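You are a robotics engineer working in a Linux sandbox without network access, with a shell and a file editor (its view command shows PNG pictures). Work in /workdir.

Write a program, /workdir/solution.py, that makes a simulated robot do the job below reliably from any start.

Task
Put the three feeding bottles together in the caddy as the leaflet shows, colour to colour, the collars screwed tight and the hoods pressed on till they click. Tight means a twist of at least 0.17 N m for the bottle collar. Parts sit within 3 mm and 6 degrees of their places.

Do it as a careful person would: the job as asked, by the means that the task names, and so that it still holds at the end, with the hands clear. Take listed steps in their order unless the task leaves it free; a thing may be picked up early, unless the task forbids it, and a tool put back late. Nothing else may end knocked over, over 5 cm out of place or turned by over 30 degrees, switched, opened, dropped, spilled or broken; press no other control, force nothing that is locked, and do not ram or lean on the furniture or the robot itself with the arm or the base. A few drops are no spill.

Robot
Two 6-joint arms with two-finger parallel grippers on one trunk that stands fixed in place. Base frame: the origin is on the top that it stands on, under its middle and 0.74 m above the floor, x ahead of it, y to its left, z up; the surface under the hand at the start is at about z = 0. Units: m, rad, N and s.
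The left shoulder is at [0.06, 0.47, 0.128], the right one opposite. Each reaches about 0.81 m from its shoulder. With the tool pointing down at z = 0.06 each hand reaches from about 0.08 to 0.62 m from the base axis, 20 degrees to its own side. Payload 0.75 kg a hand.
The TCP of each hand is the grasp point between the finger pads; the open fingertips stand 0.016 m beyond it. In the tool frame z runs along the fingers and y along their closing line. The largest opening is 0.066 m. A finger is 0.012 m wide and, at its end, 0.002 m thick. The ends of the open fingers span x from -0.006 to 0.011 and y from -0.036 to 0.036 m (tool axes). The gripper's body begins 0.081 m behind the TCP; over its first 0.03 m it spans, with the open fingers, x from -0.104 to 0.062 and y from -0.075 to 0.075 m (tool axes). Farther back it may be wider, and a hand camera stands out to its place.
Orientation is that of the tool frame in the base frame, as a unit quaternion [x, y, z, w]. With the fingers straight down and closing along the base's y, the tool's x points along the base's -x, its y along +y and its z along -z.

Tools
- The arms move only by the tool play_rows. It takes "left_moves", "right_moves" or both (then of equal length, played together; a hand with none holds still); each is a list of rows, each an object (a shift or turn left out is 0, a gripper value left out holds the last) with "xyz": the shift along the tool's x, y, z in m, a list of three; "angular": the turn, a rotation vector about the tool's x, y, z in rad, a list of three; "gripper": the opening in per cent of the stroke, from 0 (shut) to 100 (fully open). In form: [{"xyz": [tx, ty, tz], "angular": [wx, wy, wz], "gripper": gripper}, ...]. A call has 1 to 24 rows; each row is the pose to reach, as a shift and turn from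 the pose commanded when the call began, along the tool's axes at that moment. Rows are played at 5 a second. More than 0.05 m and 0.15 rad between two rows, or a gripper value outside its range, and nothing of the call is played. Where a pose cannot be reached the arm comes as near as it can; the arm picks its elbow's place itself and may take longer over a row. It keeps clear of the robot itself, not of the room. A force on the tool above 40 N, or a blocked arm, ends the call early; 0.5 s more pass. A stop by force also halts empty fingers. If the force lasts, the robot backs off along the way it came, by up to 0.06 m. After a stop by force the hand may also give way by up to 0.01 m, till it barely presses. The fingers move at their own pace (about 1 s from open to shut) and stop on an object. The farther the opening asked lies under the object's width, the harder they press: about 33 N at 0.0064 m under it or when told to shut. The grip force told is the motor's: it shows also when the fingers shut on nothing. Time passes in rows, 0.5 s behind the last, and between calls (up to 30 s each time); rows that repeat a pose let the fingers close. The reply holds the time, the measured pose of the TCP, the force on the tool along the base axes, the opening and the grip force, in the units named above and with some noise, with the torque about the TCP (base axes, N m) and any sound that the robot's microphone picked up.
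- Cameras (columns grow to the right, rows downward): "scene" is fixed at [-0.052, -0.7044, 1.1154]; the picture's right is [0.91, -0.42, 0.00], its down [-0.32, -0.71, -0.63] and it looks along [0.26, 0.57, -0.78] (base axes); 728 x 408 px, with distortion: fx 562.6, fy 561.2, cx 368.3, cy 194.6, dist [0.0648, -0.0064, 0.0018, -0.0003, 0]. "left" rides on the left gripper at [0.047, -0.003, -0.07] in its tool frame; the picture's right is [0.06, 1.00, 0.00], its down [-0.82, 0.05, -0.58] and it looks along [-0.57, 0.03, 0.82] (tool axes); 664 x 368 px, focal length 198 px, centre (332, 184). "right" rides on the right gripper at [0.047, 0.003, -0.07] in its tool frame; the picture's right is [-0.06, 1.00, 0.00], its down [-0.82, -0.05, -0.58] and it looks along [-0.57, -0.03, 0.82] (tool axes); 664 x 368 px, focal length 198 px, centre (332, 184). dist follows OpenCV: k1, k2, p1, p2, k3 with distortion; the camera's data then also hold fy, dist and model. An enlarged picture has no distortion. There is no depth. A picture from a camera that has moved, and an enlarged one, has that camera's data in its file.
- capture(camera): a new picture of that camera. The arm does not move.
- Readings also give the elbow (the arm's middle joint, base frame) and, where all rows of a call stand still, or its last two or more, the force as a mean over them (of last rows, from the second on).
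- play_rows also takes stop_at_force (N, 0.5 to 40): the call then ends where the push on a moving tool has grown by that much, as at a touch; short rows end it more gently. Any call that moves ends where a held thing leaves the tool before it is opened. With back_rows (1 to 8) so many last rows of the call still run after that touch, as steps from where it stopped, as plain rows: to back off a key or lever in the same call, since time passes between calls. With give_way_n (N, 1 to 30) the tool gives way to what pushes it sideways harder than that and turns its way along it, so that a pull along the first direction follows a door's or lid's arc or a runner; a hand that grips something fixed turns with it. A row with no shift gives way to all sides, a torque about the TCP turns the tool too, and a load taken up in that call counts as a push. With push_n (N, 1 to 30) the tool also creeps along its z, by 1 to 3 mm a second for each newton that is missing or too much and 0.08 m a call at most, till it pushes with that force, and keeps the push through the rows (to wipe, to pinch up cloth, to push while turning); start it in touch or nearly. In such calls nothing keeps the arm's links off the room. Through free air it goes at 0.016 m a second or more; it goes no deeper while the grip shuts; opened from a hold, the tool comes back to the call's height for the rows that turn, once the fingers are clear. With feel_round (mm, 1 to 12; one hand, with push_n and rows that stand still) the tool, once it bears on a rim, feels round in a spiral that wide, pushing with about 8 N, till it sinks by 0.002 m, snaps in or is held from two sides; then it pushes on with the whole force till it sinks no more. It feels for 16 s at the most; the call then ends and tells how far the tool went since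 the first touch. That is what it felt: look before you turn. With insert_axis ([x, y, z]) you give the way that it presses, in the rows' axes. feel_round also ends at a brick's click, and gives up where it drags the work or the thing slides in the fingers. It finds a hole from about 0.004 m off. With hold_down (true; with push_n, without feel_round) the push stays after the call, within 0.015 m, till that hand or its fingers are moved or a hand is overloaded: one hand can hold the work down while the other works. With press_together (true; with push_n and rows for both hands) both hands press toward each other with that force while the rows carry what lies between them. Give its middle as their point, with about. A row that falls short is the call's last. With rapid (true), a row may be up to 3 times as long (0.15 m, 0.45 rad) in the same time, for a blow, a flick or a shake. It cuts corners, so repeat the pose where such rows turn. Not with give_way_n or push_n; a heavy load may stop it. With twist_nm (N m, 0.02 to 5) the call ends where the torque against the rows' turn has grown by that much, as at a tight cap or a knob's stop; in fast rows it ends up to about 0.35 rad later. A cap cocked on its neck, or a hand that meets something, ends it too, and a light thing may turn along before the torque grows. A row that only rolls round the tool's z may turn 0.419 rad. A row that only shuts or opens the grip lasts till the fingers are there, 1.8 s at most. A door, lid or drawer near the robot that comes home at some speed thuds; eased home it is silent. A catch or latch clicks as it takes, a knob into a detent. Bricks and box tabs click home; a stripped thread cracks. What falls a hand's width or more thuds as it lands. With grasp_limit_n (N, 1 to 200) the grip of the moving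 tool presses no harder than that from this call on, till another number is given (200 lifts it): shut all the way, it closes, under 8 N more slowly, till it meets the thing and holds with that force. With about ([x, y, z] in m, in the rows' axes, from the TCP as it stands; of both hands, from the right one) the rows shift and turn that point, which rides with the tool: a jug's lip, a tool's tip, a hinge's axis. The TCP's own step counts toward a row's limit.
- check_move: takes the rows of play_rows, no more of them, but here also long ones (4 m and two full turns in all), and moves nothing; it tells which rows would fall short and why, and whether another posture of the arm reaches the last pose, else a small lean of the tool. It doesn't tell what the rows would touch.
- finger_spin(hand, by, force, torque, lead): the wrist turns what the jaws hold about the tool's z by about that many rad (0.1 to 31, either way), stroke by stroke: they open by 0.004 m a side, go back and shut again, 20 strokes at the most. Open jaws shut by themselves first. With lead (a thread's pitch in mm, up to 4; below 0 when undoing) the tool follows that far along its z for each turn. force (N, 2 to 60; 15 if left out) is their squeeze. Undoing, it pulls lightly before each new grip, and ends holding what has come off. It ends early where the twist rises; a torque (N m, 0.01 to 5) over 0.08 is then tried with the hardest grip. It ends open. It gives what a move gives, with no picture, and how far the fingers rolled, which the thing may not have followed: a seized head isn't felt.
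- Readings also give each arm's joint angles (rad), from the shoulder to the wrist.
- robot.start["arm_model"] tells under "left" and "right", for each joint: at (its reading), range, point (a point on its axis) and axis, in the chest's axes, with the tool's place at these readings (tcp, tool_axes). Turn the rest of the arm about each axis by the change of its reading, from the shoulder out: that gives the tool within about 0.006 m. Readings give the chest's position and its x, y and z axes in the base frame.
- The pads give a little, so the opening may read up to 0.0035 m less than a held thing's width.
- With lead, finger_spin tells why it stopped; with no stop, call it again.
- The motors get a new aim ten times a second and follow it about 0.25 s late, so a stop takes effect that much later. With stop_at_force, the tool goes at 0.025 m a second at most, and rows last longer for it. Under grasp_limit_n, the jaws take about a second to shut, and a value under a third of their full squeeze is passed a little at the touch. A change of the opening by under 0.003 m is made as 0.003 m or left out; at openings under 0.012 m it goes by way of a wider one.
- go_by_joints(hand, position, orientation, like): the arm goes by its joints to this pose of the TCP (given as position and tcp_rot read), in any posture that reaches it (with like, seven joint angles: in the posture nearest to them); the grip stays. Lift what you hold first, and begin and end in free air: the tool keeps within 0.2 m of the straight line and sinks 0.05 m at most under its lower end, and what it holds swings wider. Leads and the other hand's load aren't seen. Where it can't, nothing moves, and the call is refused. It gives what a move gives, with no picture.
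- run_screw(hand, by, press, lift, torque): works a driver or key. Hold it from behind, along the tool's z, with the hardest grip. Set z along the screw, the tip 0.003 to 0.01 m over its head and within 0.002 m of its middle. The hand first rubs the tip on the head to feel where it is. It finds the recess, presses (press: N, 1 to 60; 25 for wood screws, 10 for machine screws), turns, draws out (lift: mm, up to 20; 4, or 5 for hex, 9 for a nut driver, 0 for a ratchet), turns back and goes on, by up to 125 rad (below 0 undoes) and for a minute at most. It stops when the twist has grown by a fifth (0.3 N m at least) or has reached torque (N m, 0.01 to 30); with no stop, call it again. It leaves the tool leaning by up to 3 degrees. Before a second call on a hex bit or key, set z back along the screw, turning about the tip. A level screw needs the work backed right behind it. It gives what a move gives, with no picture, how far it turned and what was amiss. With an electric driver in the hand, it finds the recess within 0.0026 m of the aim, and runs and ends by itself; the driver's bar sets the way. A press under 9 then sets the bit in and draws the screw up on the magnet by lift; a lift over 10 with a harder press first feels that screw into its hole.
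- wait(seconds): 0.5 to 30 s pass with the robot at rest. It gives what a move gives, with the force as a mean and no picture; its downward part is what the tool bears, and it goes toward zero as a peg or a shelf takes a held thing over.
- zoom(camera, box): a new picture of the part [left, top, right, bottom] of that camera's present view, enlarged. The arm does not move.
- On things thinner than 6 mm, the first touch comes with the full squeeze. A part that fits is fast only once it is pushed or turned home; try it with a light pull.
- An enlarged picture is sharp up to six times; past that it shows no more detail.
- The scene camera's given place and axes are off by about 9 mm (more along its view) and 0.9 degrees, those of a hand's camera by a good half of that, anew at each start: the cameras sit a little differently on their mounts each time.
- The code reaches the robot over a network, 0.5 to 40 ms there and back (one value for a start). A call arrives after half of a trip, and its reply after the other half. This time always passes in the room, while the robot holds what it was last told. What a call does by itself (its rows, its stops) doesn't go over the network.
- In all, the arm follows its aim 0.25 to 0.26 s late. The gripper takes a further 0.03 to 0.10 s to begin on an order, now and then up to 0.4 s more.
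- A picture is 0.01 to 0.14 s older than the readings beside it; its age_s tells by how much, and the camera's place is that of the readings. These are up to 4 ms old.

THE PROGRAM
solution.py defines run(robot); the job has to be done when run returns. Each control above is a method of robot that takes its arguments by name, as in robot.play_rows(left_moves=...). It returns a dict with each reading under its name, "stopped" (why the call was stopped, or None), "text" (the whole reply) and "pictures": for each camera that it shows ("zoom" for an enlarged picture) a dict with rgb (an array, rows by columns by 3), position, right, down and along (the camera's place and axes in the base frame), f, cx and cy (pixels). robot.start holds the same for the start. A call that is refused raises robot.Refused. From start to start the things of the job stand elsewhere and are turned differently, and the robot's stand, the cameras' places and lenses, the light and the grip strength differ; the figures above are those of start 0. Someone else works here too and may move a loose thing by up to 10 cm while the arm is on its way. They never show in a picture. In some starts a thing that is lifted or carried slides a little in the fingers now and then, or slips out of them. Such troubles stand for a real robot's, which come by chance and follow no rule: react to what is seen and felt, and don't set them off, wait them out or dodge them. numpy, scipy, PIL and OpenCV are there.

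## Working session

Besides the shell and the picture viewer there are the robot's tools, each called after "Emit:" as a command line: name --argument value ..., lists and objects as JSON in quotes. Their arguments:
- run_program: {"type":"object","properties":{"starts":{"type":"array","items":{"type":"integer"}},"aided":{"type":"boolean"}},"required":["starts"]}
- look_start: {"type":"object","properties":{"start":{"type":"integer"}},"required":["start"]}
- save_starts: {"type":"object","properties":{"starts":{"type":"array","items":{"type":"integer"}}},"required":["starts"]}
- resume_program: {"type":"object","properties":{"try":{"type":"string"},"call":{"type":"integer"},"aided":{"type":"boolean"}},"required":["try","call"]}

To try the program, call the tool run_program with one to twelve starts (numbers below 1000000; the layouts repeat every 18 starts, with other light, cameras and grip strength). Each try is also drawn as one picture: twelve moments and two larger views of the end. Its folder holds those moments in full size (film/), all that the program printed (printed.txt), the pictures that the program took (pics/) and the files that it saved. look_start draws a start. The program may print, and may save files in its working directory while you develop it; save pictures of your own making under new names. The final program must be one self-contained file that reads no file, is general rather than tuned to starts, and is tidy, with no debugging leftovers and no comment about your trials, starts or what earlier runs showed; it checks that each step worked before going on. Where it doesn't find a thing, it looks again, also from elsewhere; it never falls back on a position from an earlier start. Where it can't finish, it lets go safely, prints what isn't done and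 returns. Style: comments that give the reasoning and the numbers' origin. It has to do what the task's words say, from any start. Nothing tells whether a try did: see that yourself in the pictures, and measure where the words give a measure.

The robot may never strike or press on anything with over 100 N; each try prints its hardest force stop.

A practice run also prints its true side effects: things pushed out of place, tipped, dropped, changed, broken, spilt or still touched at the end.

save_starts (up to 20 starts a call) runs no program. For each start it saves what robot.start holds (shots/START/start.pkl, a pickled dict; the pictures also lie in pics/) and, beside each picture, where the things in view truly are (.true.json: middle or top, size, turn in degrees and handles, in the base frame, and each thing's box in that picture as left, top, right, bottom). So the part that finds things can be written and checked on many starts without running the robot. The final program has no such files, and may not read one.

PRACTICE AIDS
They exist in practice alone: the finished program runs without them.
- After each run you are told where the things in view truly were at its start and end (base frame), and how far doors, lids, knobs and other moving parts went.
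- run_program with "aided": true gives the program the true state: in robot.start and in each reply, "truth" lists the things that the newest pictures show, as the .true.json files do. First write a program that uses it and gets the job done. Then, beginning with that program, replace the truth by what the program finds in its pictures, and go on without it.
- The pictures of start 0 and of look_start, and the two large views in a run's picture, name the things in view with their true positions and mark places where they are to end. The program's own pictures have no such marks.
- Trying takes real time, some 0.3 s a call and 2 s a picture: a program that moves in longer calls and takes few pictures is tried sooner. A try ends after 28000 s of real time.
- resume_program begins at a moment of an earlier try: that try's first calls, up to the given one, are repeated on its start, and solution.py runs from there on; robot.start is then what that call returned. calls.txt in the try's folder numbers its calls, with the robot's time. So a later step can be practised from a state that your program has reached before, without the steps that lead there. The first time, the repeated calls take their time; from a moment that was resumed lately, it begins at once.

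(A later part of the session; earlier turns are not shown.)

```bash
cd /workdir && cat src/b_see.py src/c_world.py
```

```text
# ---------------------------------------------------------------------------------------
# The parts. All are round, so each is told by its profile: (radius, height) in mm from the
# foot up, fitted to its outline in close pictures. Of a clear bottle only the coloured
# band shows well; it is a thin ring, and the glass counts only as hiding what is behind.
# ---------------------------------------------------------------------------------------
PROFILE = {kind: np.array(points) / 1000 for kind, points in {
    'ring': [(32, 4.6), (31.9, 33.7), (27.4, 33.7), (27.3, 4.6)],
    'bottle': [(26.1, 68.7), (26.1, 82.6), (26, 82.6), (26, 68.7)],
    'glass': [(26, 0), (26, 92), (19, 101), (19, 112)],
    'vent': [(11.7, 0), (14.8, 5.2), (14.8, 20.1), (18.5, 20.1), (18.5, 27.2), (10.2, 27.2),
             (10.2, 30.5), (9, 31.3)],
    'teat': [(18.5, 0), (18.5, 3.2), (14, 3.2), (13.8, 10), (12.1, 16.6), (6.6, 22),
             (5.3, 27.7), (6, 32.7), (4.1, 37.4)],
    'collar': [(26, 0), (26, 15.6), (22.1, 15.6), (22.1, 25.8)],
    'hood': [(25.4, 0), (25.1, 15.1), (21.7, 37.5), (13.8, 46.5), (1.9, 48.1)]}.items()}
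HOLLOW = ('ring', 'bottle')
# Hue ranges in degrees, and the least saturation. The amber teats count as orange.
TINTS = {'orange': (20, 88, .3), 'green': (120, 188, .2), 'blue': (195, 250, .2),
         'purple': (280, 345, .2)}
TINT_NUMBER = {colour: number for number, colour in enumerate(TINTS, 1)}
COLOURS = ('green', 'orange', 'purple')
KINDS = {'green': ('ring', 'bottle', 'collar', 'hood'), 'blue': ('vent',),
         'purple': ('ring', 'bottle', 'collar', 'hood'),
         'orange': ('ring', 'bottle', 'collar', 'hood', 'teat')}


def on_the_top(points):
    """Whether points lie over the part of the table that the arms can work on."""
    x, y = points[..., 0], points[..., 1]
    return (x > -.02) & (np.hypot(x - .06, np.abs(y) - .47) < .78) & (np.abs(y) < .76)


class Thing:
    """A part or a ring of the caddy. frame holds its axes, with any squash by the grip."""

    def __init__(self, kind, colour, foot, frame=np.eye(3)):
        self.kind, self.colour, self.foot, self.frame = kind, colour, np.array(foot), frame
        self.solid = PROFILE['glass' if kind == 'bottle' else kind]
        self.radius, self.height = self.solid.max(0)
        self.size = np.hypot(self.radius, self.height / 2)
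        self.trust = 0.       # rises when it is seen, falls when it is missed
        self.stack = []       # of a ring: the parts put into it, from the bottle up
        self.ring = None      # of a part: the ring that it has been put into

    def __str__(self):
        return self.kind if self.kind in ('vent', 'teat') else self.colour + ' ' + self.kind

    def moved(self, foot, frame=None):
        return Thing(self.kind, self.colour, foot, self.frame if frame is None else frame)

    def within(self, origin, axes):
        """The thing as told in another frame; out_of leads back."""
        return self.moved((self.foot - origin) @ axes, axes.T @ self.frame)

    def out_of(self, origin, axes):
        return self.moved(origin + axes @ self.foot, axes @ self.frame)

    def middle(self):
        return self.foot + self.frame[:, 2] * PROFILE[self.kind][:, 1].mean()

    def blocks(self, eye, rays, far=1e3, coloured=False):
        """Which rays, eye + t * ray with t up to far, meet the thing or its coloured part."""
        profile = PROFILE[self.kind] if coloured else self.solid
        inverse = np.linalg.inv(self.frame)
        start, step = inverse @ (eye - self.foot), rays @ inverse.T
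        rise = np.where(np.abs(step[:, 2:]) < 1e-9, 1e-9, step[:, 2:])
        walls = np.diff(profile[:, 1]) > 0
        (r0, z0), (r1, z1) = profile[:-1][walls].T, profile[1:][walls].T
        t0, t1 = (z0 - start[2]) / rise, (z1 - start[2]) / rise
        first, last = np.maximum(np.minimum(t0, t1), 0), np.minimum(np.maximum(t0, t1), far)
        # Inside a piece of cone, a t^2 + 2 b t + c is below zero.
        slope = (r1 - r0) / (z1 - z0)
        radius, growth = r0 + slope * (start[2] - z0), slope * rise
        a = (step[:, :2] ** 2).sum(1, keepdims=True) - growth ** 2 + 1e-15
        b = (step[:, :2] @ start[:2])[:, None] - radius * growth
        c = start[:2] @ start[:2] - radius ** 2
        t = np.array([first, last, np.clip(-b / a, first, last)])
        hit = ((last > first) & (((a * t + 2 * b) * t + c).min(0) < 0)).any(1)
        if profile is PROFILE[self.kind] and self.kind in HOLLOW:
            ends = [np.hypot(*(start[:2] + t * step[:, :2]).T) for t in (t0, t1)]
            hit &= np.maximum(*ends) > profile[-1, 0]
        return hit

    def outline(self, eye, pixel):
        """Points where the sight lines from eye graze the thing, about 2.5 pixels (each
        that many metres wide) apart, and the outward normals there."""
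        profile, inverse = PROFILE[self.kind], np.linalg.inv(self.frame)
        x, y, high = inverse @ (eye - self.foot)
        away = max(np.hypot(x, y), 1e-6)
        sides = np.diff(profile, axis=0)
        lengths = np.linalg.norm(sides, axis=1)
        faces = np.vstack([[0, -1], sides[:, ::-1] * [1, -1] / lengths[:, None],
                           [0, -1 if self.kind in HOLLOW else 1]])
        # A rim is on the outline where one of its two faces is seen and the other is not.
        count = int(np.clip(2.5 * self.radius / pixel, 20, 64))
        angles = (np.arange(count) + .5) * 2 * np.pi / count
        before, after = [f[:, :1] * (away * np.cos(angles) - profile[:, :1])
                         + f[:, 1:] * (high - profile[:, 1:]) for f in (faces[:-1], faces[1:])]
        convex = faces[:-1, 0] * faces[1:, 1] > faces[:-1, 1] * faces[1:, 0]
        rims, spots = np.nonzero((before * after < 0) & convex[:, None])
        before, after = before[rims, spots, None], after[rims, spots, None]
        normals = [np.abs(after) * faces[rims] + np.abs(before) * faces[rims + 1]]
        places, angles = [profile[rims]], [angles[spots]]
        # A wall is on the outline along the two lines where it turns out of sight.
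        for corner, side, length, face in zip(profile, sides, lengths, faces[1:]):
            reach = face @ (corner - [0, high])
            if face[0] > .05 and abs(reach) < face[0] * away:
                count = int(np.clip(length * away / np.hypot(away, high) / pixel / 2.5, 1, 12))
                shares = (np.arange(2 * count) // 2 + .5) / count
                places.append(corner + shares[:, None] * side)
                normals.append(np.tile(face, (2 * count, 1)))
                angles.append(np.tile([1, -1], count) * np.arccos(reach / face[0] / away))
        angles = np.concatenate(angles)
        spin = about_z(np.arctan2(y, x))
        points, normals = [
            np.c_[v[:, 0] * np.cos(angles), v[:, 0] * np.sin(angles), v[:, 1]] @ spin.T
            for v in (np.vstack(places), np.vstack(normals))]
        normals = normals @ inverse
        normals /= np.linalg.norm(normals, axis=1, keepdims=True)
        # The band shows from outside only.
        shown = away * np.cos(angles) > (.0259 if self.kind == 'bottle' else -np.inf)
        return (self.foot + points @ self.frame.T)[shown], normals[shown]


class Picture:
    """A picture sorted into tints, with the best known pose of its camera."""

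    def __init__(self, shot, eye, axes):
        self.eye, self.axes, self.focal = eye, axes, shot['f']
        self.centre = np.array([shot['cx'], shot['cy']]) - .5
        image = cv2.GaussianBlur(np.asarray(shot['rgb'], np.float32), (0, 0), .7)
        self.size = np.array(image.shape[1::-1])
        # The table is grey, so it tells the colour cast and the level of light.
        grid = np.mgrid[4:self.size[0]:8, 4:self.size[1]:8].reshape(2, -1).T
        samples = image[grid[:, 1], grid[:, 0]]
        level = samples.mean(1)
        table = (level > .5 * np.percentile(level, 90)) & (np.ptp(samples, axis=1) < .25 * level)
        within = table & on_the_top(self.ground(grid))
        white = np.median(samples[within if within.sum() > 50 else table], axis=0)
        red, green, blue = cv2.split(image * (128 / white).astype(np.float32))
        self.grey = (red + green + blue) / 3
        self.chroma = cv2.merge([red - green, (red + green) / 2 - blue])
        strength, hue = cv2.cartToPolar(*cv2.split(self.chroma), angleInDegrees=True)
        saturation = strength / (self.grey + 15)
        self.tint = np.zeros(self.grey.shape, np.uint8)
        for colour, (low, high, least) in TINTS.items():
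            self.tint[(hue > low) & (hue < high) & (saturation > least)] = TINT_NUMBER[colour]
        # Fingers and arms are black; nothing is known of what lies behind them.
        self.dark = (self.grey < 58) & (self.tint == 0)

    def project(self, points):
        """Pixels and depths of points."""
        seen = (points - self.eye) @ self.axes
        depth = np.maximum(seen[..., 2], 1e-4)
        return seen[..., :2] / depth[..., None] * self.focal + self.centre, depth

    def rays(self, pixels):
        flat = (np.asarray(pixels) - self.centre) / self.focal
        return flat @ self.axes[:, :2].T + self.axes[:, 2]

    def ground(self, pixels, height=0.):
        """Where the pixels' sight lines come down to that height."""
        rays = self.rays(pixels)
        return self.eye + rays * (height - self.eye[2]) / np.minimum(rays[..., 2:], -1e-3)

    def at(self, layer, pixels):
        """The layer's values at the nearest pixels."""
        u, v = np.moveaxis(np.clip(np.rint(pixels), 0, self.size - 1).astype(int), -1, 0)
        return layer[v, u]

    def holds(self, pixels, margin):
        return ((pixels > margin) & (pixels < self.size - 1 - margin)).all(-1)

    def trace(self, thing, others):
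        """The thing's outline where it should show: points, normals, pixels, the normals in
        the picture, metres per pixel, and the share of the whole outline that this is."""
        depth = self.project(thing.middle())[1]
        points, normals = thing.outline(self.eye, depth / self.focal)
        pixels, depths = self.project(points)
        across = (normals @ self.axes)[:, :2]
        spread = np.linalg.norm(across, axis=1)
        across /= spread[:, None]
        inner, outer = self.rays(pixels - across), self.rays(pixels + 2 * across)
        edge = (thing.blocks(self.eye, inner, coloured=True)
                & ~thing.blocks(self.eye, outer, coloured=True))
        shown = edge & self.holds(pixels, 4) & (depths > .015)
        sight = thing.middle() - self.eye
        for other in others:
            line = other.foot + other.frame[:, 2] * other.height / 2 - self.eye
            along = line @ sight / (sight @ sight)
            if line @ line - along * line @ sight > (other.size + .035 * abs(along)) ** 2:
                continue
            for rays in (inner, outer):
                shown &= ~other.blocks(self.eye, rays, far=depths[:, None] - .003)
            if other.colour == thing.colour:
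                shown &= ~other.blocks(self.eye, outer, coloured=True)
        metres = depths * spread / self.focal
        return (*[v[shown] for v in (points, normals, pixels, across, metres)],
                shown.sum() / max(edge.sum(), 1))

    def slide(self, things, others, window):
        """The shift in the picture, up to window pixels, that lays the outlines best on
        their tints: the tint just inside them and not just outside."""
        stride = 1 + int(window / 14)
        steps = np.arange(-int(window / stride), int(window / stride) + 1) * stride
        shifts = np.stack(np.meshgrid(steps, steps), -1).reshape(-1, 1, 2)
        score = np.zeros(len(shifts))
        for thing in things:
            rest = [other for other in others + things if other is not thing]
            _, _, pixels, across, _, _ = self.trace(thing, rest)
            inside, outside = [self.at(self.tint, pixels + side * across + shifts)
                               == TINT_NUMBER[thing.colour] for side in (-1.2, 2 + stride)]
            score += (inside & ~outside).sum(1)
        nearness = 1 - .15 * np.linalg.norm(shifts[:, 0], axis=1) / window
        return shifts[np.argmax((score + .01) * nearness), 0]

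    def edges(self, colour, pixels, across, reach):
        """How far out from each pixel the tint ends (to a fraction of a pixel), whether
        such an end was found, and whether something black is beside it."""
        steps = np.arange(-reach - 2.5, reach + 2.6, .5)
        lines = (pixels[:, None] + steps[:, None] * across[:, None]).astype(np.float32)
        hue = np.radians(np.mean(TINTS[colour][:2]))
        value = cv2.remap(self.chroma, lines, None, cv2.INTER_LINEAR,
                          borderMode=cv2.BORDER_REPLICATE) @ [np.cos(hue), np.sin(hue)]
        tinted = self.at(self.tint, lines) == TINT_NUMBER[colour]
        drop = value[:, 3:-7] + value[:, 4:-6] - value[:, 6:-4] - value[:, 7:-3]
        ends = (tinted[:, 1:-9] | tinted[:, 3:-7]) & (value[:, 10:] < .6 * value[:, 2:-8])
        score = np.where(ends, drop, 0) * (1 - .3 * np.abs(steps[5:-5]) / reach)
        rows, best = np.arange(len(pixels)), score.argmax(1)
        near = np.clip(best[:, None] + np.arange(-2, 3), 1, drop.shape[1] - 2)
        peak = near[rows, drop[rows[:, None], near].argmax(1)]
        left, middle, right = [drop[rows, peak + k] for k in (-1, 0, 1)]
        offset = steps[5 + peak] + .25 * np.clip(
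            (left - right) / np.minimum(left - 2 * middle + right, -1e-6), -1, 1)
        found = (score[rows, best] > 6) & (middle >= np.maximum(left, right))
        beside = pixels + (np.where(found, offset, 0) + 2.5)[:, None] * across
        return offset, found, self.at(self.dark, beside)

    def fit(self, thing, others, spread, axes=np.eye(3), shift=(0, 0), held=False):
        """A copy of the thing, moved so that its outline lies on the picture's edges.

        spread says how far it may be off along and about the axes, and in its squash along
        the second axis. The copy carries the covariance of that, the share of its outline
        that should show (shown), and the share of this that was found (support)."""
        pixel, depth = self.project(thing.middle())
        change = np.zeros(8)      # the last number is a common bias of the edges, in pixels
        change[:3] = (self.rays(pixel + shift) - self.rays(pixel)) * depth @ axes
        prior = np.diag(1 / np.r_[spread, .25] ** 2)
        for reach in (4, 3, 2, None):
            squash = np.eye(3) + change[6] * np.outer(axes[:, 1], axes[:, 1])
            copy = thing.moved(thing.foot + axes @ change[:3],
                               turned(axes @ change[3:6]) @ squash @ thing.frame)
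            points, normals, pixels, across, metres, share = self.trace(copy, others)
            copy.shown = copy.support = copy.count = 0
            if len(points) < 6:
                return copy
            offset, found, black = self.edges(thing.colour, pixels, across, reach or 2)
            # A held part stands out against the fingers; others are cut off by them.
            clear = ~(black & ~found if held else black)
            found &= clear
            if reach is None or found.sum() < max(5, .35 * clear.sum()):
                break
            arm, normals = (points - copy.foot)[found] @ axes, normals[found] @ axes
            slopes = np.c_[normals, np.cross(arm, normals), arm[:, 1] * normals[:, 1]]
            slopes = np.c_[slopes / metres[found, None], np.ones(len(arm))]
            wanted = offset[found] + .17 + slopes[:, :7] @ change[:7]
            noise = np.hypot(.45, 1.5e-4 / metres[found])
            for scale in (6, 3, 2, 1.5):
                weight = 1 / (noise ** 2 + ((wanted - slopes @ change) / scale) ** 2)
                covariance = np.linalg.inv(slopes.T * weight @ slopes + prior)
                change = covariance @ (slopes.T @ (weight * wanted))
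        copy.shown = share * clear.mean()
        if reach is None:
            copy.count = (found & (np.abs(offset) < .8 + 4e-4 / metres)).sum()
            copy.support, copy.covariance = copy.count / max(clear.sum(), 1), covariance
        return copy

    def looks_right(self, thing):
        """Collar and hood look alike from above, but the collar has a dark hole."""
        if thing.kind not in ('collar', 'hood'):
            return True
        angles = np.arange(12) * np.pi / 6
        circle = np.c_[np.cos(angles), np.sin(angles), np.zeros(12)]
        top = thing.foot + UP * (.024 if thing.kind == 'collar' else .04)
        hole, rim = [np.median(self.at(self.grey, self.project(top + r * circle)[0]))
                     for r in (.005, .0185)]
        return (hole < .8 * rim) == (thing.kind == 'collar')


# ---------------------------------------------------------------------------------------
# What is where. One Kalman filter holds the arms' joint offsets, the cameras' mounting
# errors and the places of all things, so that every picture improves all of them.
# ---------------------------------------------------------------------------------------
FIRST_STATE = {'left': 0, 'right': 12, 'scene': 24}
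JITTER = slice(30, 36)        # what is left of one picture's error of pose
JITTER_SPREAD = np.r_[[7e-4] * 3, [2e-3] * 3]


def loose_spread(picture, thing):
    """For an upright thing whose place is left to the picture alone."""
    return np.r_[[.08 * np.linalg.norm(thing.foot - picture.eye)] * 3, [1e-4] * 4]


class World:
    def __init__(self, robot, arms):
        self.robot, self.arms = robot, arms
        self.things = []      # all but the held ones, in the order of their x, y in the state
        # Sized after the errors told for the readings and for the cameras.
        arm = [.02, .02, .02, .04, .04, .06] + [.004] * 3 + [.008] * 3
        spread = np.r_[arm, arm, [.008] * 3, [.012] * 3, JITTER_SPREAD]
        self.state, self.covariance = np.zeros(36), np.diag(spread ** 2)
        self.leaflet = None   # x, y, yaw and width of its front foot
        self.mounts = {}
        for hand, arm in arms.items():
            tcp, axes = arm.pose()
            eye, view = self.told_pose(robot.start['pictures'][hand])
            self.mounts[hand] = (eye - tcp) @ axes, axes.T @ view

    @staticmethod
    def told_pose(shot):
        return (np.array(shot['position']),
                Rotation.from_matrix(np.c_[shot['right'], shot['down'], shot['along']]).as_matrix())

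    def camera(self, name, shot, state):
        """The camera's true place and axes by the state, and how they (shift, turn) change
        with it."""
        eye, view = self.told_pose(shot)
        first, slopes = FIRST_STATE[name], np.zeros((6, len(state)))
        if name == 'scene':
            axes, errors = np.eye(3), state[first:first + 6]
            slopes[:, first:first + 6] = np.eye(6)
        else:
            place, turn = self.mounts[name]
            read = joints_for(name, eye - view @ turn.T @ place, view @ turn.T)
            tcp, axes, hinges, pivots = chain(name, read + state[first:first + 6])
            eye, view, errors = tcp + axes @ place, axes @ turn, state[first + 6:first + 12]
            slopes[:, first:first + 6] = np.c_[np.cross(hinges, eye - pivots), hinges].T
            slopes[:, first + 6:first + 12] = np.kron(np.eye(2), axes)
        slopes[:, JITTER] = np.eye(6)
        jitter = state[JITTER]
        return (eye + axes @ errors[:3] + jitter[:3],
                turned(axes @ errors[3:] + jitter[3:]) @ view, slopes)

    def tool_in(self, picture, hand):
        """The TCP and the tool's axes that go with the pose of that hand's picture."""
        errors = self.state[FIRST_STATE[hand] + 6:FIRST_STATE[hand] + 12]
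        place, turn = self.mounts[hand]
        axes = picture.axes @ (turned(errors[3:]) @ turn).T
        return picture.eye - axes @ (place + errors[:3]), axes

    def slot(self, thing):
        first = 36 + 2 * self.things.index(thing)
        return np.array([first, first + 1])

    def add(self, thing, spread):
        self.things.append(thing)
        self.state = np.r_[self.state, thing.foot[:2]]
        self.covariance = np.pad(self.covariance, (0, 2))
        self.loosen([thing], spread)

    def remove(self, thing):
        kept = np.delete(np.arange(len(self.state)), self.slot(thing))
        self.state, self.covariance = self.state[kept], self.covariance[np.ix_(kept, kept)]
        self.things.remove(thing)

    def loosen(self, things, spread):
        """Allows that the things have shifted together by about that much."""
        for slots in np.array([self.slot(thing) for thing in things]).T:
            self.covariance[np.ix_(slots, slots)] += spread ** 2

    def expect(self, name, shot, things, state):
        """The things' feet in the camera's axes, and how these change with the state."""
        eye, view, slopes = self.camera(name, shot, state)
        feet, rows = [], []
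        for thing in things:
            slot = self.slot(thing)
            line = np.r_[state[slot], thing.foot[2]] - eye
            row = np.cross(line, slopes[3:].T).T - slopes[:3]
            row[[0, 1], slot] += 1
            feet.append(line @ view)
            rows.append(view.T @ row)
        return np.concatenate(feet), np.vstack(rows)

    def correct(self, name, shot, picture, fits, may_shift):
        """Takes in the fitted things. One that disagrees with the rest has been shifted, if
        may_shift, or else is left out. Returns the things that agreed."""
        things, freed = list(fits), []
        while things:
            seen = np.concatenate([(fits[t].foot - picture.eye) @ picture.axes for t in things])
            noise = np.zeros((len(seen), len(seen)))
            for i, thing in enumerate(things):
                floor = np.hypot(2e-4, .2 * seen[3 * i + 2] / picture.focal)
                noise[3 * i:3 * i + 3, 3 * i:3 * i + 3] = (
                    picture.axes.T @ fits[thing].covariance[:3, :3] @ picture.axes
                    + floor ** 2 * np.eye(3))
            state = self.state
            for _ in range(3):
                expected, slopes = self.expect(name, shot, things, state)
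                weight = np.linalg.inv(slopes @ self.covariance @ slopes.T + noise)
                pull = weight @ (seen - expected + slopes @ (state - self.state))
                state = self.state + self.covariance @ slopes.T @ pull
            blocks = [slice(i, i + 3) for i in range(0, len(seen), 3)]
            misfit = [pull[b] @ np.linalg.solve(weight[b, b], pull[b]) for b in blocks]
            worst = things[int(np.argmax(misfit))]
            if max(misfit) < 22:      # chi-square with three degrees: rarely passed by chance
                gain = self.covariance @ slopes.T
                shrunk = self.covariance - gain @ weight @ gain.T
                self.adopt(state, (shrunk + shrunk.T) / 2)
                picture.eye, picture.axes, _ = self.camera(name, shot, state)
                break
            if may_shift and worst not in freed:
                freed.append(worst)
                self.loosen([worst], .004)
            else:
                things.remove(worst)
        return things

    def adopt(self, state, covariance):
        self.state, self.covariance = state, covariance
        for thing in self.things:
            thing.foot = np.r_[state[self.slot(thing)], thing.foot[2]]
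        for hand, arm in self.arms.items():
            arm.offsets = state[FIRST_STATE[hand]:FIRST_STATE[hand] + 6]

    def others(self, *but):
        held = [arm.carried() for arm in self.arms.values() if arm.load]
        return [thing for thing in self.things if thing not in but] + held

    def see(self, name, shot, search=True):
        """Takes in a picture, and with search looks for new things in it too. The picture is
        returned, with the things that it confirms as .seen."""
        self.state[JITTER] = self.covariance[JITTER] = self.covariance[:, JITTER] = 0
        self.covariance[JITTER, JITTER] = np.diag(JITTER_SPREAD ** 2)
        if name != 'scene':       # the offsets change a little with the posture
            joints = FIRST_STATE[name] + np.arange(6)
            self.covariance[joints, joints] += 3e-4 ** 2
        eye, view, slopes = self.camera(name, shot, self.state)
        picture = Picture(shot, eye, view)
        if np.trace((slopes @ self.covariance @ slopes.T)[3:, 3:]) > .012 ** 2:
            # While the camera's pose is vague, only things that are one of a kind can be
            # told apart. They set it right for the rest.
            single = [t for t in self.things if t.kind not in ('vent', 'teat')]
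            fits = self.follow(name, shot, picture, single)
            self.correct(name, shot, picture, {t: f for t, f in fits.items() if sound(f)}, False)
        fits = self.follow(name, shot, picture, self.things)
        good = {t: f for t, f in fits.items() if sound(f) and (t.ring or picture.looks_right(f))}
        picture.seen = self.correct(name, shot, picture, good, True)
        for thing, fit in fits.items():
            if thing in picture.seen:
                thing.trust = min(thing.trust + 1, 3)
            elif fit.shown > .6 and fit.support < .4:
                thing.trust -= 2
        if search:
            self.discover(name, shot, picture)
        for thing in list(self.things):
            if thing.trust < 0 and not thing.ring and not thing.stack:
                self.remove(thing)
        return picture

    def follow(self, name, shot, picture, things):
        """Fits each known thing in view, looking as widely as its place is in doubt."""
        fits = {}
        for thing in things:
            pixel, depth = picture.project(thing.middle())
            if picture.holds(pixel, -15) and depth > .03:
                rows = self.expect(name, shot, [thing], self.state)[1]
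                doubt = np.sqrt(np.trace((rows @ self.covariance @ rows.T)[:2, :2]))
                window = np.clip(3 * doubt * picture.focal / depth, 4, 45)
                others = self.others(thing)
                shift = picture.slide([thing], others, window)
                fits[thing] = picture.fit(thing, others, loose_spread(picture, thing), shift=shift)
        return fits

    def discover(self, name, shot, picture):
        """Tries the profiles on each patch of tint that no known thing accounts for."""
        found = {}
        for colour in TINTS:
            patch = (picture.tint == TINT_NUMBER[colour]).astype(np.uint8)
            count, labels, stats, middles = cv2.connectedComponentsWithStats(patch)
            for label in np.nonzero(stats[:, 4] >= 25)[0][1:]:
                spot = picture.ground(middles[label], .03)
                scale = picture.focal / picture.project(spot)[1]
                if not (on_the_top(spot) and 8e-5 < stats[label, 4] / scale ** 2 < .02):
                    continue
                if self.leaflet is not None and leaflet_distance(self.leaflet, picture.ground(
                        middles[label], .075)) < -.01:
                    continue
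                left, top, width, height = stats[label, :4]
                pixels = np.argwhere(labels[top:top + height, left:left + width] == label)
                pixels = pixels[::1 + len(pixels) // 300, ::-1] + [left, top]
                known = np.zeros(len(pixels), bool)
                for thing in self.others():
                    if thing not in self.things or thing.colour == colour and (
                            thing in picture.seen or thing.ring):
                        known |= thing.blocks(picture.eye, picture.rays(pixels))
                if known.mean() < .7:
                    found.update(self.identify(picture, colour, pixels[~known]))
        agreed = self.correct(name, shot, picture, found, False)
        for thing in found:
            near = [t for t in self.things if t is not thing and not t.ring
                    and np.linalg.norm(t.foot - thing.foot) < .035]
            if thing not in agreed or any(t in picture.seen or t.stack for t in near):
                self.remove(thing)
                continue
            for stale in near:
                stale.trust = -1
            thing.trust = 1
            picture.seen.append(thing)

    def identify(self, picture, colour, pixels):
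        """Adds the upright thing that fits these pixels best, if one fits well."""
        others = [t for t in self.others() if t in picture.seen or t.ring or t not in self.things]
        best, best_score = None, .68
        for kind in KINDS[colour]:
            height = PROFILE[kind][:, 1].mean()
            guess = Thing(kind, colour, picture.ground(pixels.mean(0), height) - UP * height)
            shift = picture.slide([guess], others, max(4, np.ptp(pixels, axis=0).max() / 2))
            middle = picture.ground(picture.project(guess.middle())[0] + shift, height)
            guess = guess.moved(middle - UP * height)
            fit = picture.fit(guess, others, loose_spread(picture, guess))
            # A wrong profile fits only nearer or farther than the table is.
            score = fit.support - 2 * abs(fit.foot[2] / picture.eye[2])
            if (score > best_score and fit.shown > .6 and fit.count >= 12
                    and on_the_top(fit.foot) and picture.looks_right(fit)):
                best, best_score = fit, score
        if best is None:
            return {}
        thing = Thing(best.kind, colour, best.foot * [1, 1, 0])
        self.add(thing, .05)
        return {thing: best}


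def sound(fit):
    """Whether enough of the outline was found to go by."""
    return fit.support > .65 and fit.count >= 10 and fit.shown > .2
```

```bash
cd /workdir && cat src/d_room.py src/e_job.py
```

```text
# ---------------------------------------------------------------------------------------
# Keeping clear. The arm is a cloud of balls; all else is an upright post, but the leaflet.
# ---------------------------------------------------------------------------------------
CRUISE = .225       # at this height of the TCP, any held part passes over all that stands
LOOK_RISE = .07     # from this far over a grip, the part is in view and clear of the fingers
# The leaflet is a card on an easel. Length and slope were measured in pictures.
LEAFLET_LENGTH, LEAFLET_SLOPE = .304, np.array([np.cos(1.065), np.sin(1.065)])
# Posts (x, y, radius, top) of the robot itself: the head's mast, the arms' feet and turrets.
OWN_POSTS = [(0, 0, .045, .4)] + [(*shoulder[:2], radius, top) for shoulder in SHOULDER.values()
                                  for radius, top in ((.1, .04), (.065, .17))]


def grid(*values):
    return np.stack(np.meshgrid(*values, indexing='ij'), -1).reshape(-1, len(values))


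def gripper_skin():
    """Points on the open fingers and on the body, in the tool's frame: the told outline,
    with the taper of the fingers as the cameras show it."""
    fingers = []
    for z in np.linspace(.016, -.075, 8):
        back, front, outer = [np.interp(z, [-.065, -.035, .016], sizes) for sizes in (
            (-.035, -.02, -.006), (.035, .03, .011), (.06, .053, .036))]
        fingers.append(grid(np.linspace(back, front, 3), [-outer, -.033, .033, outer], [z]))
    rail = grid(np.linspace(-.035, .035, 4), np.linspace(-.075, .075, 8), [-.081, -.115])
    box = grid(np.linspace(-.104, .062, 9), np.linspace(-.04, .04, 5), [-.081, -.145])
    camera = grid([.04, .062], [-.025, 0, .025], [-.06])
    return np.vstack(fingers), np.vstack([rail, box, camera])


FINGER_SKIN, BODY_SKIN = gripper_skin()


def find_leaflet(pictures):
    """x, y, yaw and width of the leaflet's front foot: where white paper of that size
    stands out best against what lies round it."""
    along, up = np.linspace(-.45, .45, 8), np.linspace(.05, .95, 6)
    # Each probe: place across and up the card, and the way from there to the inside.
    probes = np.array([(u, v, 0, 1 - 2 * v) for u in along for v in (0, 1)]
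                      + [(u, v, -2 * u, 0) for u in (-.5, .5) for v in up]).T

    def best(guesses, margin):
        x, y, yaw, width = guesses.T[..., None]
        sides, score = [], 0
        for step in (margin, -margin):
            across = probes[0] * width + probes[2] * step
            back, z = np.outer(LEAFLET_SLOPE, probes[1] * LEAFLET_LENGTH + probes[3] * step)
            sides.append(np.stack([x + back * np.cos(yaw) - across * np.sin(yaw),
                                   y + back * np.sin(yaw) + across * np.cos(yaw), z + 0 * x], -1))
        for picture in pictures:
            pixels = picture.project(np.array(sides))[0]
            inner, outer = picture.at(picture.grey, pixels)
            clear = (picture.holds(pixels, 2) & ~picture.at(picture.dark, pixels)).all(0)
            score = score + (np.clip(inner - outer, -20, 50) * clear).sum(1)
        return guesses[np.argmax(score)]

    rough = best(grid(np.arange(.42, .74, .01), np.arange(-.4, .5, .02), [-.07, 0, .07], [.36]), .01)
    steps = np.arange(-2, 3)
    return best(rough + grid(steps * .005, steps * .01, steps * .025, steps * .015), .005)


def leaflet_distance(leaflet, points):
    """How far points are from the card and from the space behind it."""
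    x, y, yaw, width = leaflet
    back, across, z = ((points - [x, y, 0]) @ about_z(yaw)).T
    return np.max([z * LEAFLET_SLOPE[0] - back * LEAFLET_SLOPE[1], np.abs(across) - width / 2,
                   z - LEAFLET_LENGTH * LEAFLET_SLOPE[1]], 0)


def within_limits(q):
    """Off the joints' stops, and off the two postures in which the arm cannot be steered:
    the elbow stretched, and the wrist in line with the forearm."""
    return (q is not None and q[1] < 1.17 and .52 < q[2] < 3 and abs(q[3]) < 1.4
            and .25 < q[4] < 2.1 and abs(q[5]) < 2.85)


def raised(hand, stance, height):
    """The stance at that height, drawn in as far as the arm needs to reach it."""
    stance = np.r_[stance[:2], height, stance[3:]]
    while stance[0] > .45 and not within_limits(stance_joints(hand, stance)):
        stance[0] -= .005
    return stance


class Room:
    """What an arm has to keep clear of just now, leaving out the things it is to touch."""

    def __init__(self, world, *but):
        self.leaflet = world.leaflet
        self.posts = np.array(OWN_POSTS + [(*t.foot[:2], t.radius, t.foot[2] + t.height)
                                           for t in world.things if t not in but])

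    def distance(self, points):
        """How far each point is from the nearest post or from the leaflet."""
        beside = np.linalg.norm(points[:, None, :2] - self.posts[:, :2], axis=2) - self.posts[:, 2]
        above = points[:, 2:] - self.posts[:, 3]
        posts = np.where((beside > 0) & (above > 0), np.hypot(beside, above),
                         np.maximum(beside, above))
        return np.minimum(posts.min(1), leaflet_distance(self.leaflet, points) - .005)

    def clearance(self, hand, stance, gap, load=None):
        """The least distance from the arm and its load to anything; -1 out of reach."""
        q = stance_joints(hand, stance)
        if not within_limits(q):
            return -1.
        tcp, axes, _, (shoulder, _, elbow, wrist, _, _) = chain(hand, q)
        skin = [BODY_SKIN, FINGER_SKIN - np.sign(FINGER_SKIN) * [0, (FULL_GAP - gap) / 2, 0]]
        if load:
            angles, heights = grid(np.arange(10) * np.pi / 5, [0, load.height]).T
            rims = np.c_[load.radius * np.cos(angles), load.radius * np.sin(angles), heights]
            skin.append(load.foot + rims @ load.frame.T)
        links = np.vstack([np.linspace(shoulder, elbow, 7)[3:], np.linspace(elbow, wrist, 7)])
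        return min(self.distance(tcp + np.vstack(skin) @ axes.T).min(),
                   self.distance(links).min() - .042)

    def along(self, hand, stances, gap, load=None):
        """The least clearance on the way through the stances."""
        return min(self.clearance(hand, stance, gap, load)
                   for start, goal in zip(stances, stances[1:])
                   for stance in np.linspace(start, goal, 12))

    def approach(self, hand, stance_for, gap, load):
        """The best yaw for coming straight down to stance_for(yaw), as (cost, stance).
        A wrist turned aside costs little, and less than 15 mm of room costs much."""
        best = np.inf, None
        for yaw in sorted(np.arange(-13, 14) * .2, key=abs):
            stance = stance_for(yaw)
            cost = .15 * yaw ** 2 + .6 * abs(yaw * stance[4])
            if cost > best[0] or not within_limits(stance_joints(hand, stance)):
                continue
            low = [stance + [0, 0, rise, 0, 0] for rise in (0, LOOK_RISE / 2, LOOK_RISE)]
            high = raised(hand, stance, CRUISE)
            room = min([self.clearance(hand, s, gap) for s in low]
                       + [self.clearance(hand, s, gap, load) for s in ((low[2] + high) / 2, high)])
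            cost += (max(.015 - room, 0) / .005) ** 2
            if room > 0 and cost < best[0]:
                best = cost, stance
        return best


# ---------------------------------------------------------------------------------------
# The job. Heights are those of a part's foot, and follow from the parts' profiles.
# ---------------------------------------------------------------------------------------
ORDER = ('bottle', 'vent', 'teat', 'collar', 'hood')
# width: of the part where it is held. tips: how high over its foot the fingers end, to stay
# off the table and off the bottle's neck. force: the squeeze, light for the soft parts.
# rim: where the foot meets what it goes into or over. loose: where it is let go.
# seat: where it stands then.
Handling = namedtuple('Handling', 'width tips force rim loose seat')
HANDLING = {'bottle': Handling(.052, .059, 200, .0337, .006, .005),
            'vent': Handling(.037, .018, 200, .117, .102, .097),
            'teat': Handling(.028, .008, 4, .128, .128, .124),
            'collar': Handling(.052, .005, 200, .127, .109, .109),
            'hood': Handling(.051, .007, 10, .131, .122, .12)}
COLLAR_HOME = .105
LEANS = (.25, .12, .37, 0., .5, .6, -.15, -.3)
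# Views (x, y, z, heading, lean) from which the left hand sees its half of the table.
VIEWS = ((.17, .22, .30, 0, .1), (.33, .22, .30, 0, .3), (.43, .27, .29, -.3, .35))
SIDE = {'left': 1, 'right': -1}


def parked(hand):
    return np.array([.3, .3 * SIDE[hand], .27, 0, 0])


def opening(part):
    return min(2 * part.radius + .016, FULL_GAP)


def as_held(part, lean):
    """An upright part in the frame of a tool that holds it with that lean."""
    axes = tool_axes(0, lean).T
    return part.moved(axes @ -UP * (HANDLING[part.kind].tips + .016 / np.cos(lean)), axes)


def holding(hand, load, foot, yaw):
    """The stance in which the load stands upright with its foot at that place."""
    lean, tcp = np.arctan2(-load.frame[0, 2], -load.frame[2, 2]), foot
    for _ in range(3):
        tcp = foot - stance_pose(hand, stance_at(hand, tcp, yaw, lean))[1] @ load.foot
    return stance_at(hand, tcp, yaw, lean)


def over(thing, height):
    return np.r_[thing.foot[:2], height]


class Job:
    def __init__(self, robot):
        self.robot = robot
        self.arms = {hand: Arm(robot, hand) for hand in HANDS}
        self.world = World(robot, self.arms)

    # ----- Looking -----

    def look(self, arm, search=True):
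        shot = self.robot.capture(camera=arm.hand)['pictures'][arm.hand]
        picture = self.world.see(arm.hand, shot, search)
        if arm.load:
            self.follow_load(arm, picture)
        return picture

    def look_from_afar(self):
        """The scene camera's view of the table, enlarged, which also takes out its distortion."""
        shot = self.robot.start['pictures']['scene']
        corners = grid([.05, .7], [-.6, .65], [0])
        pixels = Picture(shot, *World.told_pose(shot)).project(corners)[0]
        box = np.r_[np.maximum(pixels.min(0), 0), np.minimum(pixels.max(0), shot['rgb'].shape[1::-1])]
        reply = self.robot.zoom(camera='scene', box=box.astype(int).tolist())
        return self.world.see('scene', reply['pictures']['zoom'])

    def survey(self, shift=0.):
        """Looks over the whole table with each hand in turn, and then from afar."""
        pictures = []
        for hand, arm in self.arms.items():
            self.park_other(arm)
            self.rise(arm)
            # Turning on the spot shows where the camera sits beside the tool's axis.
            arm.glide(stance_at(hand, np.array([.27, SIDE[hand] * (.2 + shift), .28]), 0, 0), gap=FULL_GAP)
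            for angle in (-1.9, 3.8, -1.9):
                arm.roll(angle, rest=2)
                pictures.append(self.look(arm))
            for x, y, z, heading, lean in VIEWS:
                view = stance_at(hand, np.array([x - abs(shift), SIDE[hand] * (y + shift), z]), 0, lean)
                view[3] = SIDE[hand] * heading - view[1]
                arm.glide(view, rest=2)
                pictures.append(self.look(arm))
            arm.glide(parked(hand), rest=2)
            pictures.append(self.look(arm))
        self.world.leaflet = find_leaflet(pictures + [self.look_from_afar()])

    def loose(self, kind, colour=None):
        return [t for t in self.world.things
                if t.kind == kind and not t.ring and colour in (None, t.colour)]

    def measure_load(self, arm, picture, guess, spread):
        """Fits the load, and notes its pose and its edges as the camera sees them."""
        closing = arm.pose()[1][:, 1]
        level = np.c_[np.cross(closing, UP), closing, UP]
        fit = picture.fit(guess, [], spread, level, picture.slide([guess], [], 20), held=True)
        if not sound(fit):
            raise Snag('the %s does not show in the fingers' % guess)
        _, _, pixels, across, _, _ = picture.trace(fit, [])
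        offset, found, _ = picture.edges(fit.colour, pixels, across, 2)
        edge = pixels + offset[:, None] * across
        arm.sighting = fit.within(picture.eye, picture.axes), edge[found], across[found]

    def follow_load(self, arm, picture):
        """Sets picture.load. The load is measured anew only if its edges have moved."""
        if arm.sighting is None:
            # Just gripped, it still stands upright on the table.
            guess = arm.carried()
            self.measure_load(arm, picture, guess.moved(over(guess, 0)),
                              [.003, .003, .001] + [1e-4] * 3 + [.05])
        else:
            load, edge, across = arm.sighting
            offset, found, _ = picture.edges(load.colour, edge, across, 3)
            if found.mean() < .5 or np.percentile(np.abs(offset[found]), 75) > 1.4:
                self.measure_load(arm, picture, load.out_of(picture.eye, picture.axes),
                                  [.005, .001, .005, .005, .02, 1e-4, .05 if load.kind == 'teat' else .005])
        picture.load = arm.sighting[0].out_of(picture.eye, picture.axes)
        arm.load = picture.load.within(*self.world.tool_in(picture, arm.hand))

    # ----- Moving about -----

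    def rise(self, arm):
        """Goes straight up out of whatever is round the hand, to cruising height."""
        stance = arm.stance()
        if stance[2] < CRUISE - .01:
            route = [raised(arm.hand, stance, CRUISE)]
            if route[0][0] < stance[0] - .004 and stance[2] + LOOK_RISE < CRUISE:
                route.insert(0, raised(arm.hand, stance, stance[2] + LOOK_RISE))
            arm.glide(*route)

    def park_other(self, arm):
        for other in self.arms.values():
            if other is not arm and abs(other.stance()[1] - parked(other.hand)[1]) > .1:
                self.rise(other)
                other.glide(parked(other.hand))

    def travel(self, arm, goal, gap=None):
        """Crosses to high over the goal: directly, or else drawn in to pass the leaflet."""
        self.park_other(arm)
        self.rise(arm)
        start, end = arm.stance(), raised(arm.hand, goal, CRUISE)
        routes = [[start, end]] + [
            [start] + [np.r_[radius, s[1], CRUISE + .02, s[3:]] for s in (start, end)] + [end]
            for radius in (.45, .33)]
        room = Room(self.world)
        route = max(routes, key=lambda r: min(room.along(arm.hand, r, FULL_GAP, arm.load), .012))
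        arm.glide(*route[1:], rest=2, gap=gap)

    # ----- Planning -----

    def way_to(self, hand, load, foot, *but):
        """(cost, stance) of the best way to bring the load to, or take it from, that place."""
        return Room(self.world, *but).approach(
            hand, lambda yaw: holding(hand, load, foot, yaw), opening(load), load)

    def way_into(self, hand, load, ring):
        return self.way_to(hand, load, over(ring, HANDLING[load.kind].loose), ring, *ring.stack)

    def plan(self, part, destination):
        """(cost, hand, stance) of the best grip on the part. destination(hand, load) tells
        what it costs to set the part down from such a grip."""
        best = np.inf, None, None
        for hand in HANDS:
            for lean in LEANS:
                # A slight lean lets the camera see under the load.
                cost, load = 12 * (lean - LEANS[0]) ** 2, as_held(part, lean)
                if cost < best[0]:
                    taking, stance = self.way_to(hand, load, part.foot, part)
                    cost += taking + 8 * max(stance[0] - .5, 0) if stance is not None else np.inf
                if cost < best[0]:
                    cost += destination(hand, load)[0]
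                if cost < best[0]:
                    best = cost, hand, stance
        return best

    def free_spot(self, hands, *but):
        """A place on the table with room round it, in easy reach of these hands."""
        spots = grid(np.arange(.14, .56, .015), np.arange(-.5, .5, .015), [0])
        score = np.minimum(Room(self.world, *but).distance(spots), .1)
        for ring in self.loose('ring'):     # the caddy's plate stands out beyond its rings
            score = np.minimum(score, np.linalg.norm(spots - ring.foot, axis=1) - .065)
        for hand in hands:
            radius = np.linalg.norm(spots[:, :2] - SHOULDER[hand][:2], axis=1)
            score -= .5 * np.maximum(np.abs(radius - .42) - .12, 0) + .01 * radius
        return spots[np.argmax(score)]

    # ----- Taking and setting down -----

    def take(self, arm, part, stance):
        """Looks at the part from high and from near, grips it, and sees that it is held."""
        rule, planned = HANDLING[part.kind], part.foot.copy()
        load = as_held(part, stance[4])
        self.travel(arm, stance, FULL_GAP)
        for rise in (None, LOOK_RISE):
            if rise:
                arm.glide(stance + [0, 0, rise, 0, 0], rest=2, gap=opening(part))
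            picture = self.look(arm)
            if part not in picture.seen and rise and part in self.world.things:
                self.world.remove(part)
            if part not in self.world.things or np.linalg.norm(part.foot - planned) > .012:
                raise Snag('the %s is not where it stood' % part)
            stance = holding(arm.hand, load, part.foot, stance[3])
            ends = [stance, stance + [0, 0, LOOK_RISE, 0, 0]]
            if Room(self.world, part).along(arm.hand, ends, opening(part)) < -.002:
                raise Snag('something is in the way to the %s' % part)
        arm.settle(stance, tolerance=.002)
        arm.grip(0, rule.force)
        if not .65 * rule.width < arm.gap < rule.width + .003:
            raise Snag('the fingers did not get the %s' % part)
        tcp, axes = arm.pose()
        foot = (part.foot - tcp) @ axes * [1, 0, 1]
        squash = np.diag([1, min((arm.gap + .002) / rule.width, 1), 1])
        self.world.remove(part)
        arm.load, arm.sighting = part.moved(foot, squash @ axes.T), None
        self.look(arm, False)

    def let_go(self, arm, height):
        """Opens the fingers; the load then stands upright with its foot at that height."""
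        part = arm.load.moved(over(arm.carried(), height), np.eye(3))
        arm.grip(opening(part))
        arm.load, part.trust = None, 1
        self.world.add(part, .003)
        return part

    def set_down(self, arm, spot):
        """Stands the load on the table."""
        stance = self.way_to(arm.hand, arm.load, spot)[1]
        if stance is None:
            raise Snag('there is no room to set the %s down' % arm.load)
        self.travel(arm, stance)
        self.look(arm)
        if Room(self.world).distance(spot[None])[0] < arm.load.radius + .005:
            raise Snag('the place for the %s is taken' % arm.load)
        arm.glide(holding(arm.hand, arm.load, spot + UP * .03, stance[3]), rest=2)
        self.look(arm)
        arm.glide(holding(arm.hand, arm.load, spot - UP * .001, stance[3]), pace=.012)
        self.let_go(arm, 0)
        self.rise(arm)

    # ----- Putting together -----

    def line_up(self, arm, base, height, nudge):
        """Inches the load till a swing of the shoulder alone lowers it onto base at that
        height, and returns that swing. All other joints then rest in their friction, which
        holds them truer than any command does."""
        for attempt in range(5):
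            foot = self.look(arm, False).load.foot
            _, _, hinges, pivots = chain(arm.hand, arm.reading + arm.offsets)
            slopes = np.cross(hinges[:3], foot - pivots[:3]).T
            change = np.linalg.solve(slopes, over(base, height) + nudge - foot)
            if np.linalg.norm(slopes[:2, ::2] @ change[::2]) < .0012 + 2e-4 * attempt or attempt == 4:
                break
            sink = change[1] - HOVER / np.linalg.norm(slopes[:, 1])
            arm.inch(np.array([change[0], sink if abs(sink) > .007 else 0, change[2], 0, 0, 0]))
        return slopes, change

    def put(self, arm, ring):
        """Lowers the load into or over what the ring holds; where it is held up, lifts it
        and lines it up anew."""
        rule, base = HANDLING[arm.load.kind], (ring.stack or [ring])[-1]
        if arm.load.kind == 'collar':
            base = ring.stack[1]      # the vent marks the neck better than the teat does
        elif arm.load.kind == 'hood':
            base = ring.stack[3]
        stance = self.way_into(arm.hand, arm.load, ring)[1]
        if stance is None:
            raise Snag('there is no way to the %s' % ring)
        self.travel(arm, stance)
        self.look(arm)
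        for nudge in NUDGES:
            arm.glide(holding(arm.hand, arm.load, over(base, rule.rim + HOVER), stance[3]),
                      pace=.02, rest=1, ease=True)
            slopes, change = self.line_up(arm, base, rule.rim, np.r_[nudge, 0])
            depth, start = min(.006, rule.rim - rule.loose), arm.carried().foot[2]
            swing = change[1] + depth / np.linalg.norm(slopes[:, 1])
            arm.inch(np.array([0, swing, 0, 0, 0, 0]))
            if arm.carried().foot[2] > start + slopes[2, 1] * swing + .0035:
                continue
            if rule.rim - depth > rule.loose + .001:
                foot = over(arm.carried(), rule.loose - .001)
                arm.glide(holding(arm.hand, arm.load, foot, stance[3]), pace=.006)
            if arm.carried().foot[2] < rule.loose + .004:
                break
        else:
            raise Snag('the %s does not go in' % arm.load)
        if arm.load.kind == 'hood':
            self.press(arm)
        part = self.let_go(arm, rule.seat)
        part.ring = ring
        ring.stack.append(part)
        self.world.loosen([t for t in self.world.things if t.ring or t.kind == 'ring'], .001)
        self.world.loosen(ring.stack, .001)
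        arm.glide(raised(arm.hand, arm.stance(), CRUISE), rest=2)
        self.look(arm, False)

    def press(self, arm):
        """Pushes the held hood down, harder step by step, till it clicks."""
        arm.grip(0)
        stance = arm.stance()
        for push in (15, 22, 27, 32):
            reply = arm.lean_on(stance, push)
            if reply.get('heard'):
                break
        arm.lean_on(arm.stance(), 0)

    def tighten(self, ring):
        """Screws the collar down. Pressed into its ring, the bottle holds by friction up to
        about 0.3 N m and then turns along, so the thread cannot be stripped."""
        collar = ring.stack[3]
        arm = min(self.arms.values(), key=lambda a: np.linalg.norm(SHOULDER[a.hand] - ring.foot))
        load = as_held(collar, 0)
        self.travel(arm, holding(arm.hand, load, collar.foot, STROKE / 2), FULL_GAP)
        self.look(arm)
        turn, twists = 0, []
        for stroke in range(8):
            height = max(HANDLING['collar'].seat - turn * PITCH / (2 * np.pi), COLLAR_HOME)
            stance = holding(arm.hand, load, over(collar, height), STROKE / 2)
            arm.settle(stance, tolerance=.0015)
            arm.grip(0)
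            stance = arm.stance()
            arm.lean_on(stance, 23)
            for _ in range(3):
                arm.roll(STROKE / 3, .3)
                turn += STROKE / 3
                twists.append(abs(arm.moment[2]))
                if len(twists) > 2 and min(twists[-3:]) > .25:
                    break
            arm.lean_on(arm.stance(), 0)
            arm.grip(FULL_GAP)
            if min(twists[-3:]) > .25:
                ring.tight = True
                break
            arm.roll(-STROKE)
        collar.foot[2] = COLLAR_HOME
        self.world.loosen([t for t in self.world.things if t.ring or t.kind == 'ring'], .001)
        self.world.loosen(ring.stack, .001)
        arm.glide(raised(arm.hand, arm.stance(), CRUISE), rest=2)
        self.look(arm, False)

    def pairs(self, kind, rings):
        """Which part goes to which ring: by colour, or else in their order from the side."""
        if kind in ('vent', 'teat'):
            parts = sorted(self.loose(kind), key=lambda t: -t.trust)[:len(rings)]
            return list(zip(*[sorted(things, key=lambda t: t.foot[1]) for things in (parts, rings)]))
        return [(max(self.loose(kind, ring.colour), key=lambda t: t.trust), ring)
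                for ring in rings if self.loose(kind, ring.colour)]

    def add_part(self, kind, rings):
        """Brings the part that is easiest to get to its ring, or to where a hand can take it
        on from."""
        pairs = self.pairs(kind, rings)
        plans = [self.plan(part, lambda hand, load: self.way_into(hand, load, ring)) + (part, ring)
                 for part, ring in pairs]
        cost, hand, stance, part, ring = min(plans, key=lambda plan: plan[0])
        if cost > 6:
            spot = self.free_spot(HANDS, part)
            relay = self.plan(part, lambda hand, load: self.way_to(hand, load, spot, part))
            if relay[0] < cost - 3:
                self.take(self.arms[relay[1]], part, relay[2])
                return self.set_down(self.arms[relay[1]], spot)
        if stance is None:
            raise Snag('the %s is out of reach' % part)
        self.take(self.arms[hand], part, stance)
        self.put(self.arms[hand], ring)
        if kind == 'collar':
            self.tighten(ring)

    def recover(self):
        """Gets both hands empty and up again."""
        for arm in self.arms.values():
            if arm.load and arm.gap < .012:
                arm.load = None
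            if arm.load:
                self.rise(arm)
                self.set_down(arm, self.free_spot([arm.hand]))
            elif arm.gap < FULL_GAP - .02:
                arm.grip(.055)
            self.rise(arm)

    def assemble(self):
        self.survey()
        for step, kind in enumerate(ORDER):
            snags = 0
            while snags < 5:
                rings = [ring for ring in self.loose('ring') if len(ring.stack) == step]
                if not rings:
                    break
                if not self.pairs(kind, rings):
                    self.survey(.04)
                    if not self.pairs(kind, rings):
                        print('no %s is to be seen' % kind)
                        break
                try:
                    self.add_part(kind, rings)
                except Snag as snag:
                    print(snag)
                    snags += 1
                    self.recover()
        for arm in self.arms.values():
            self.rise(arm)
            arm.glide(parked(arm.hand))


HOVER = .008
NUDGES = np.array([(0, 0), (0, 0), (1, 0), (-1, 0), (0, 1), (0, -1)]) * .0012
STROKE, PITCH = 3.6, .003


def run(robot):
    Job(robot).assemble()
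```

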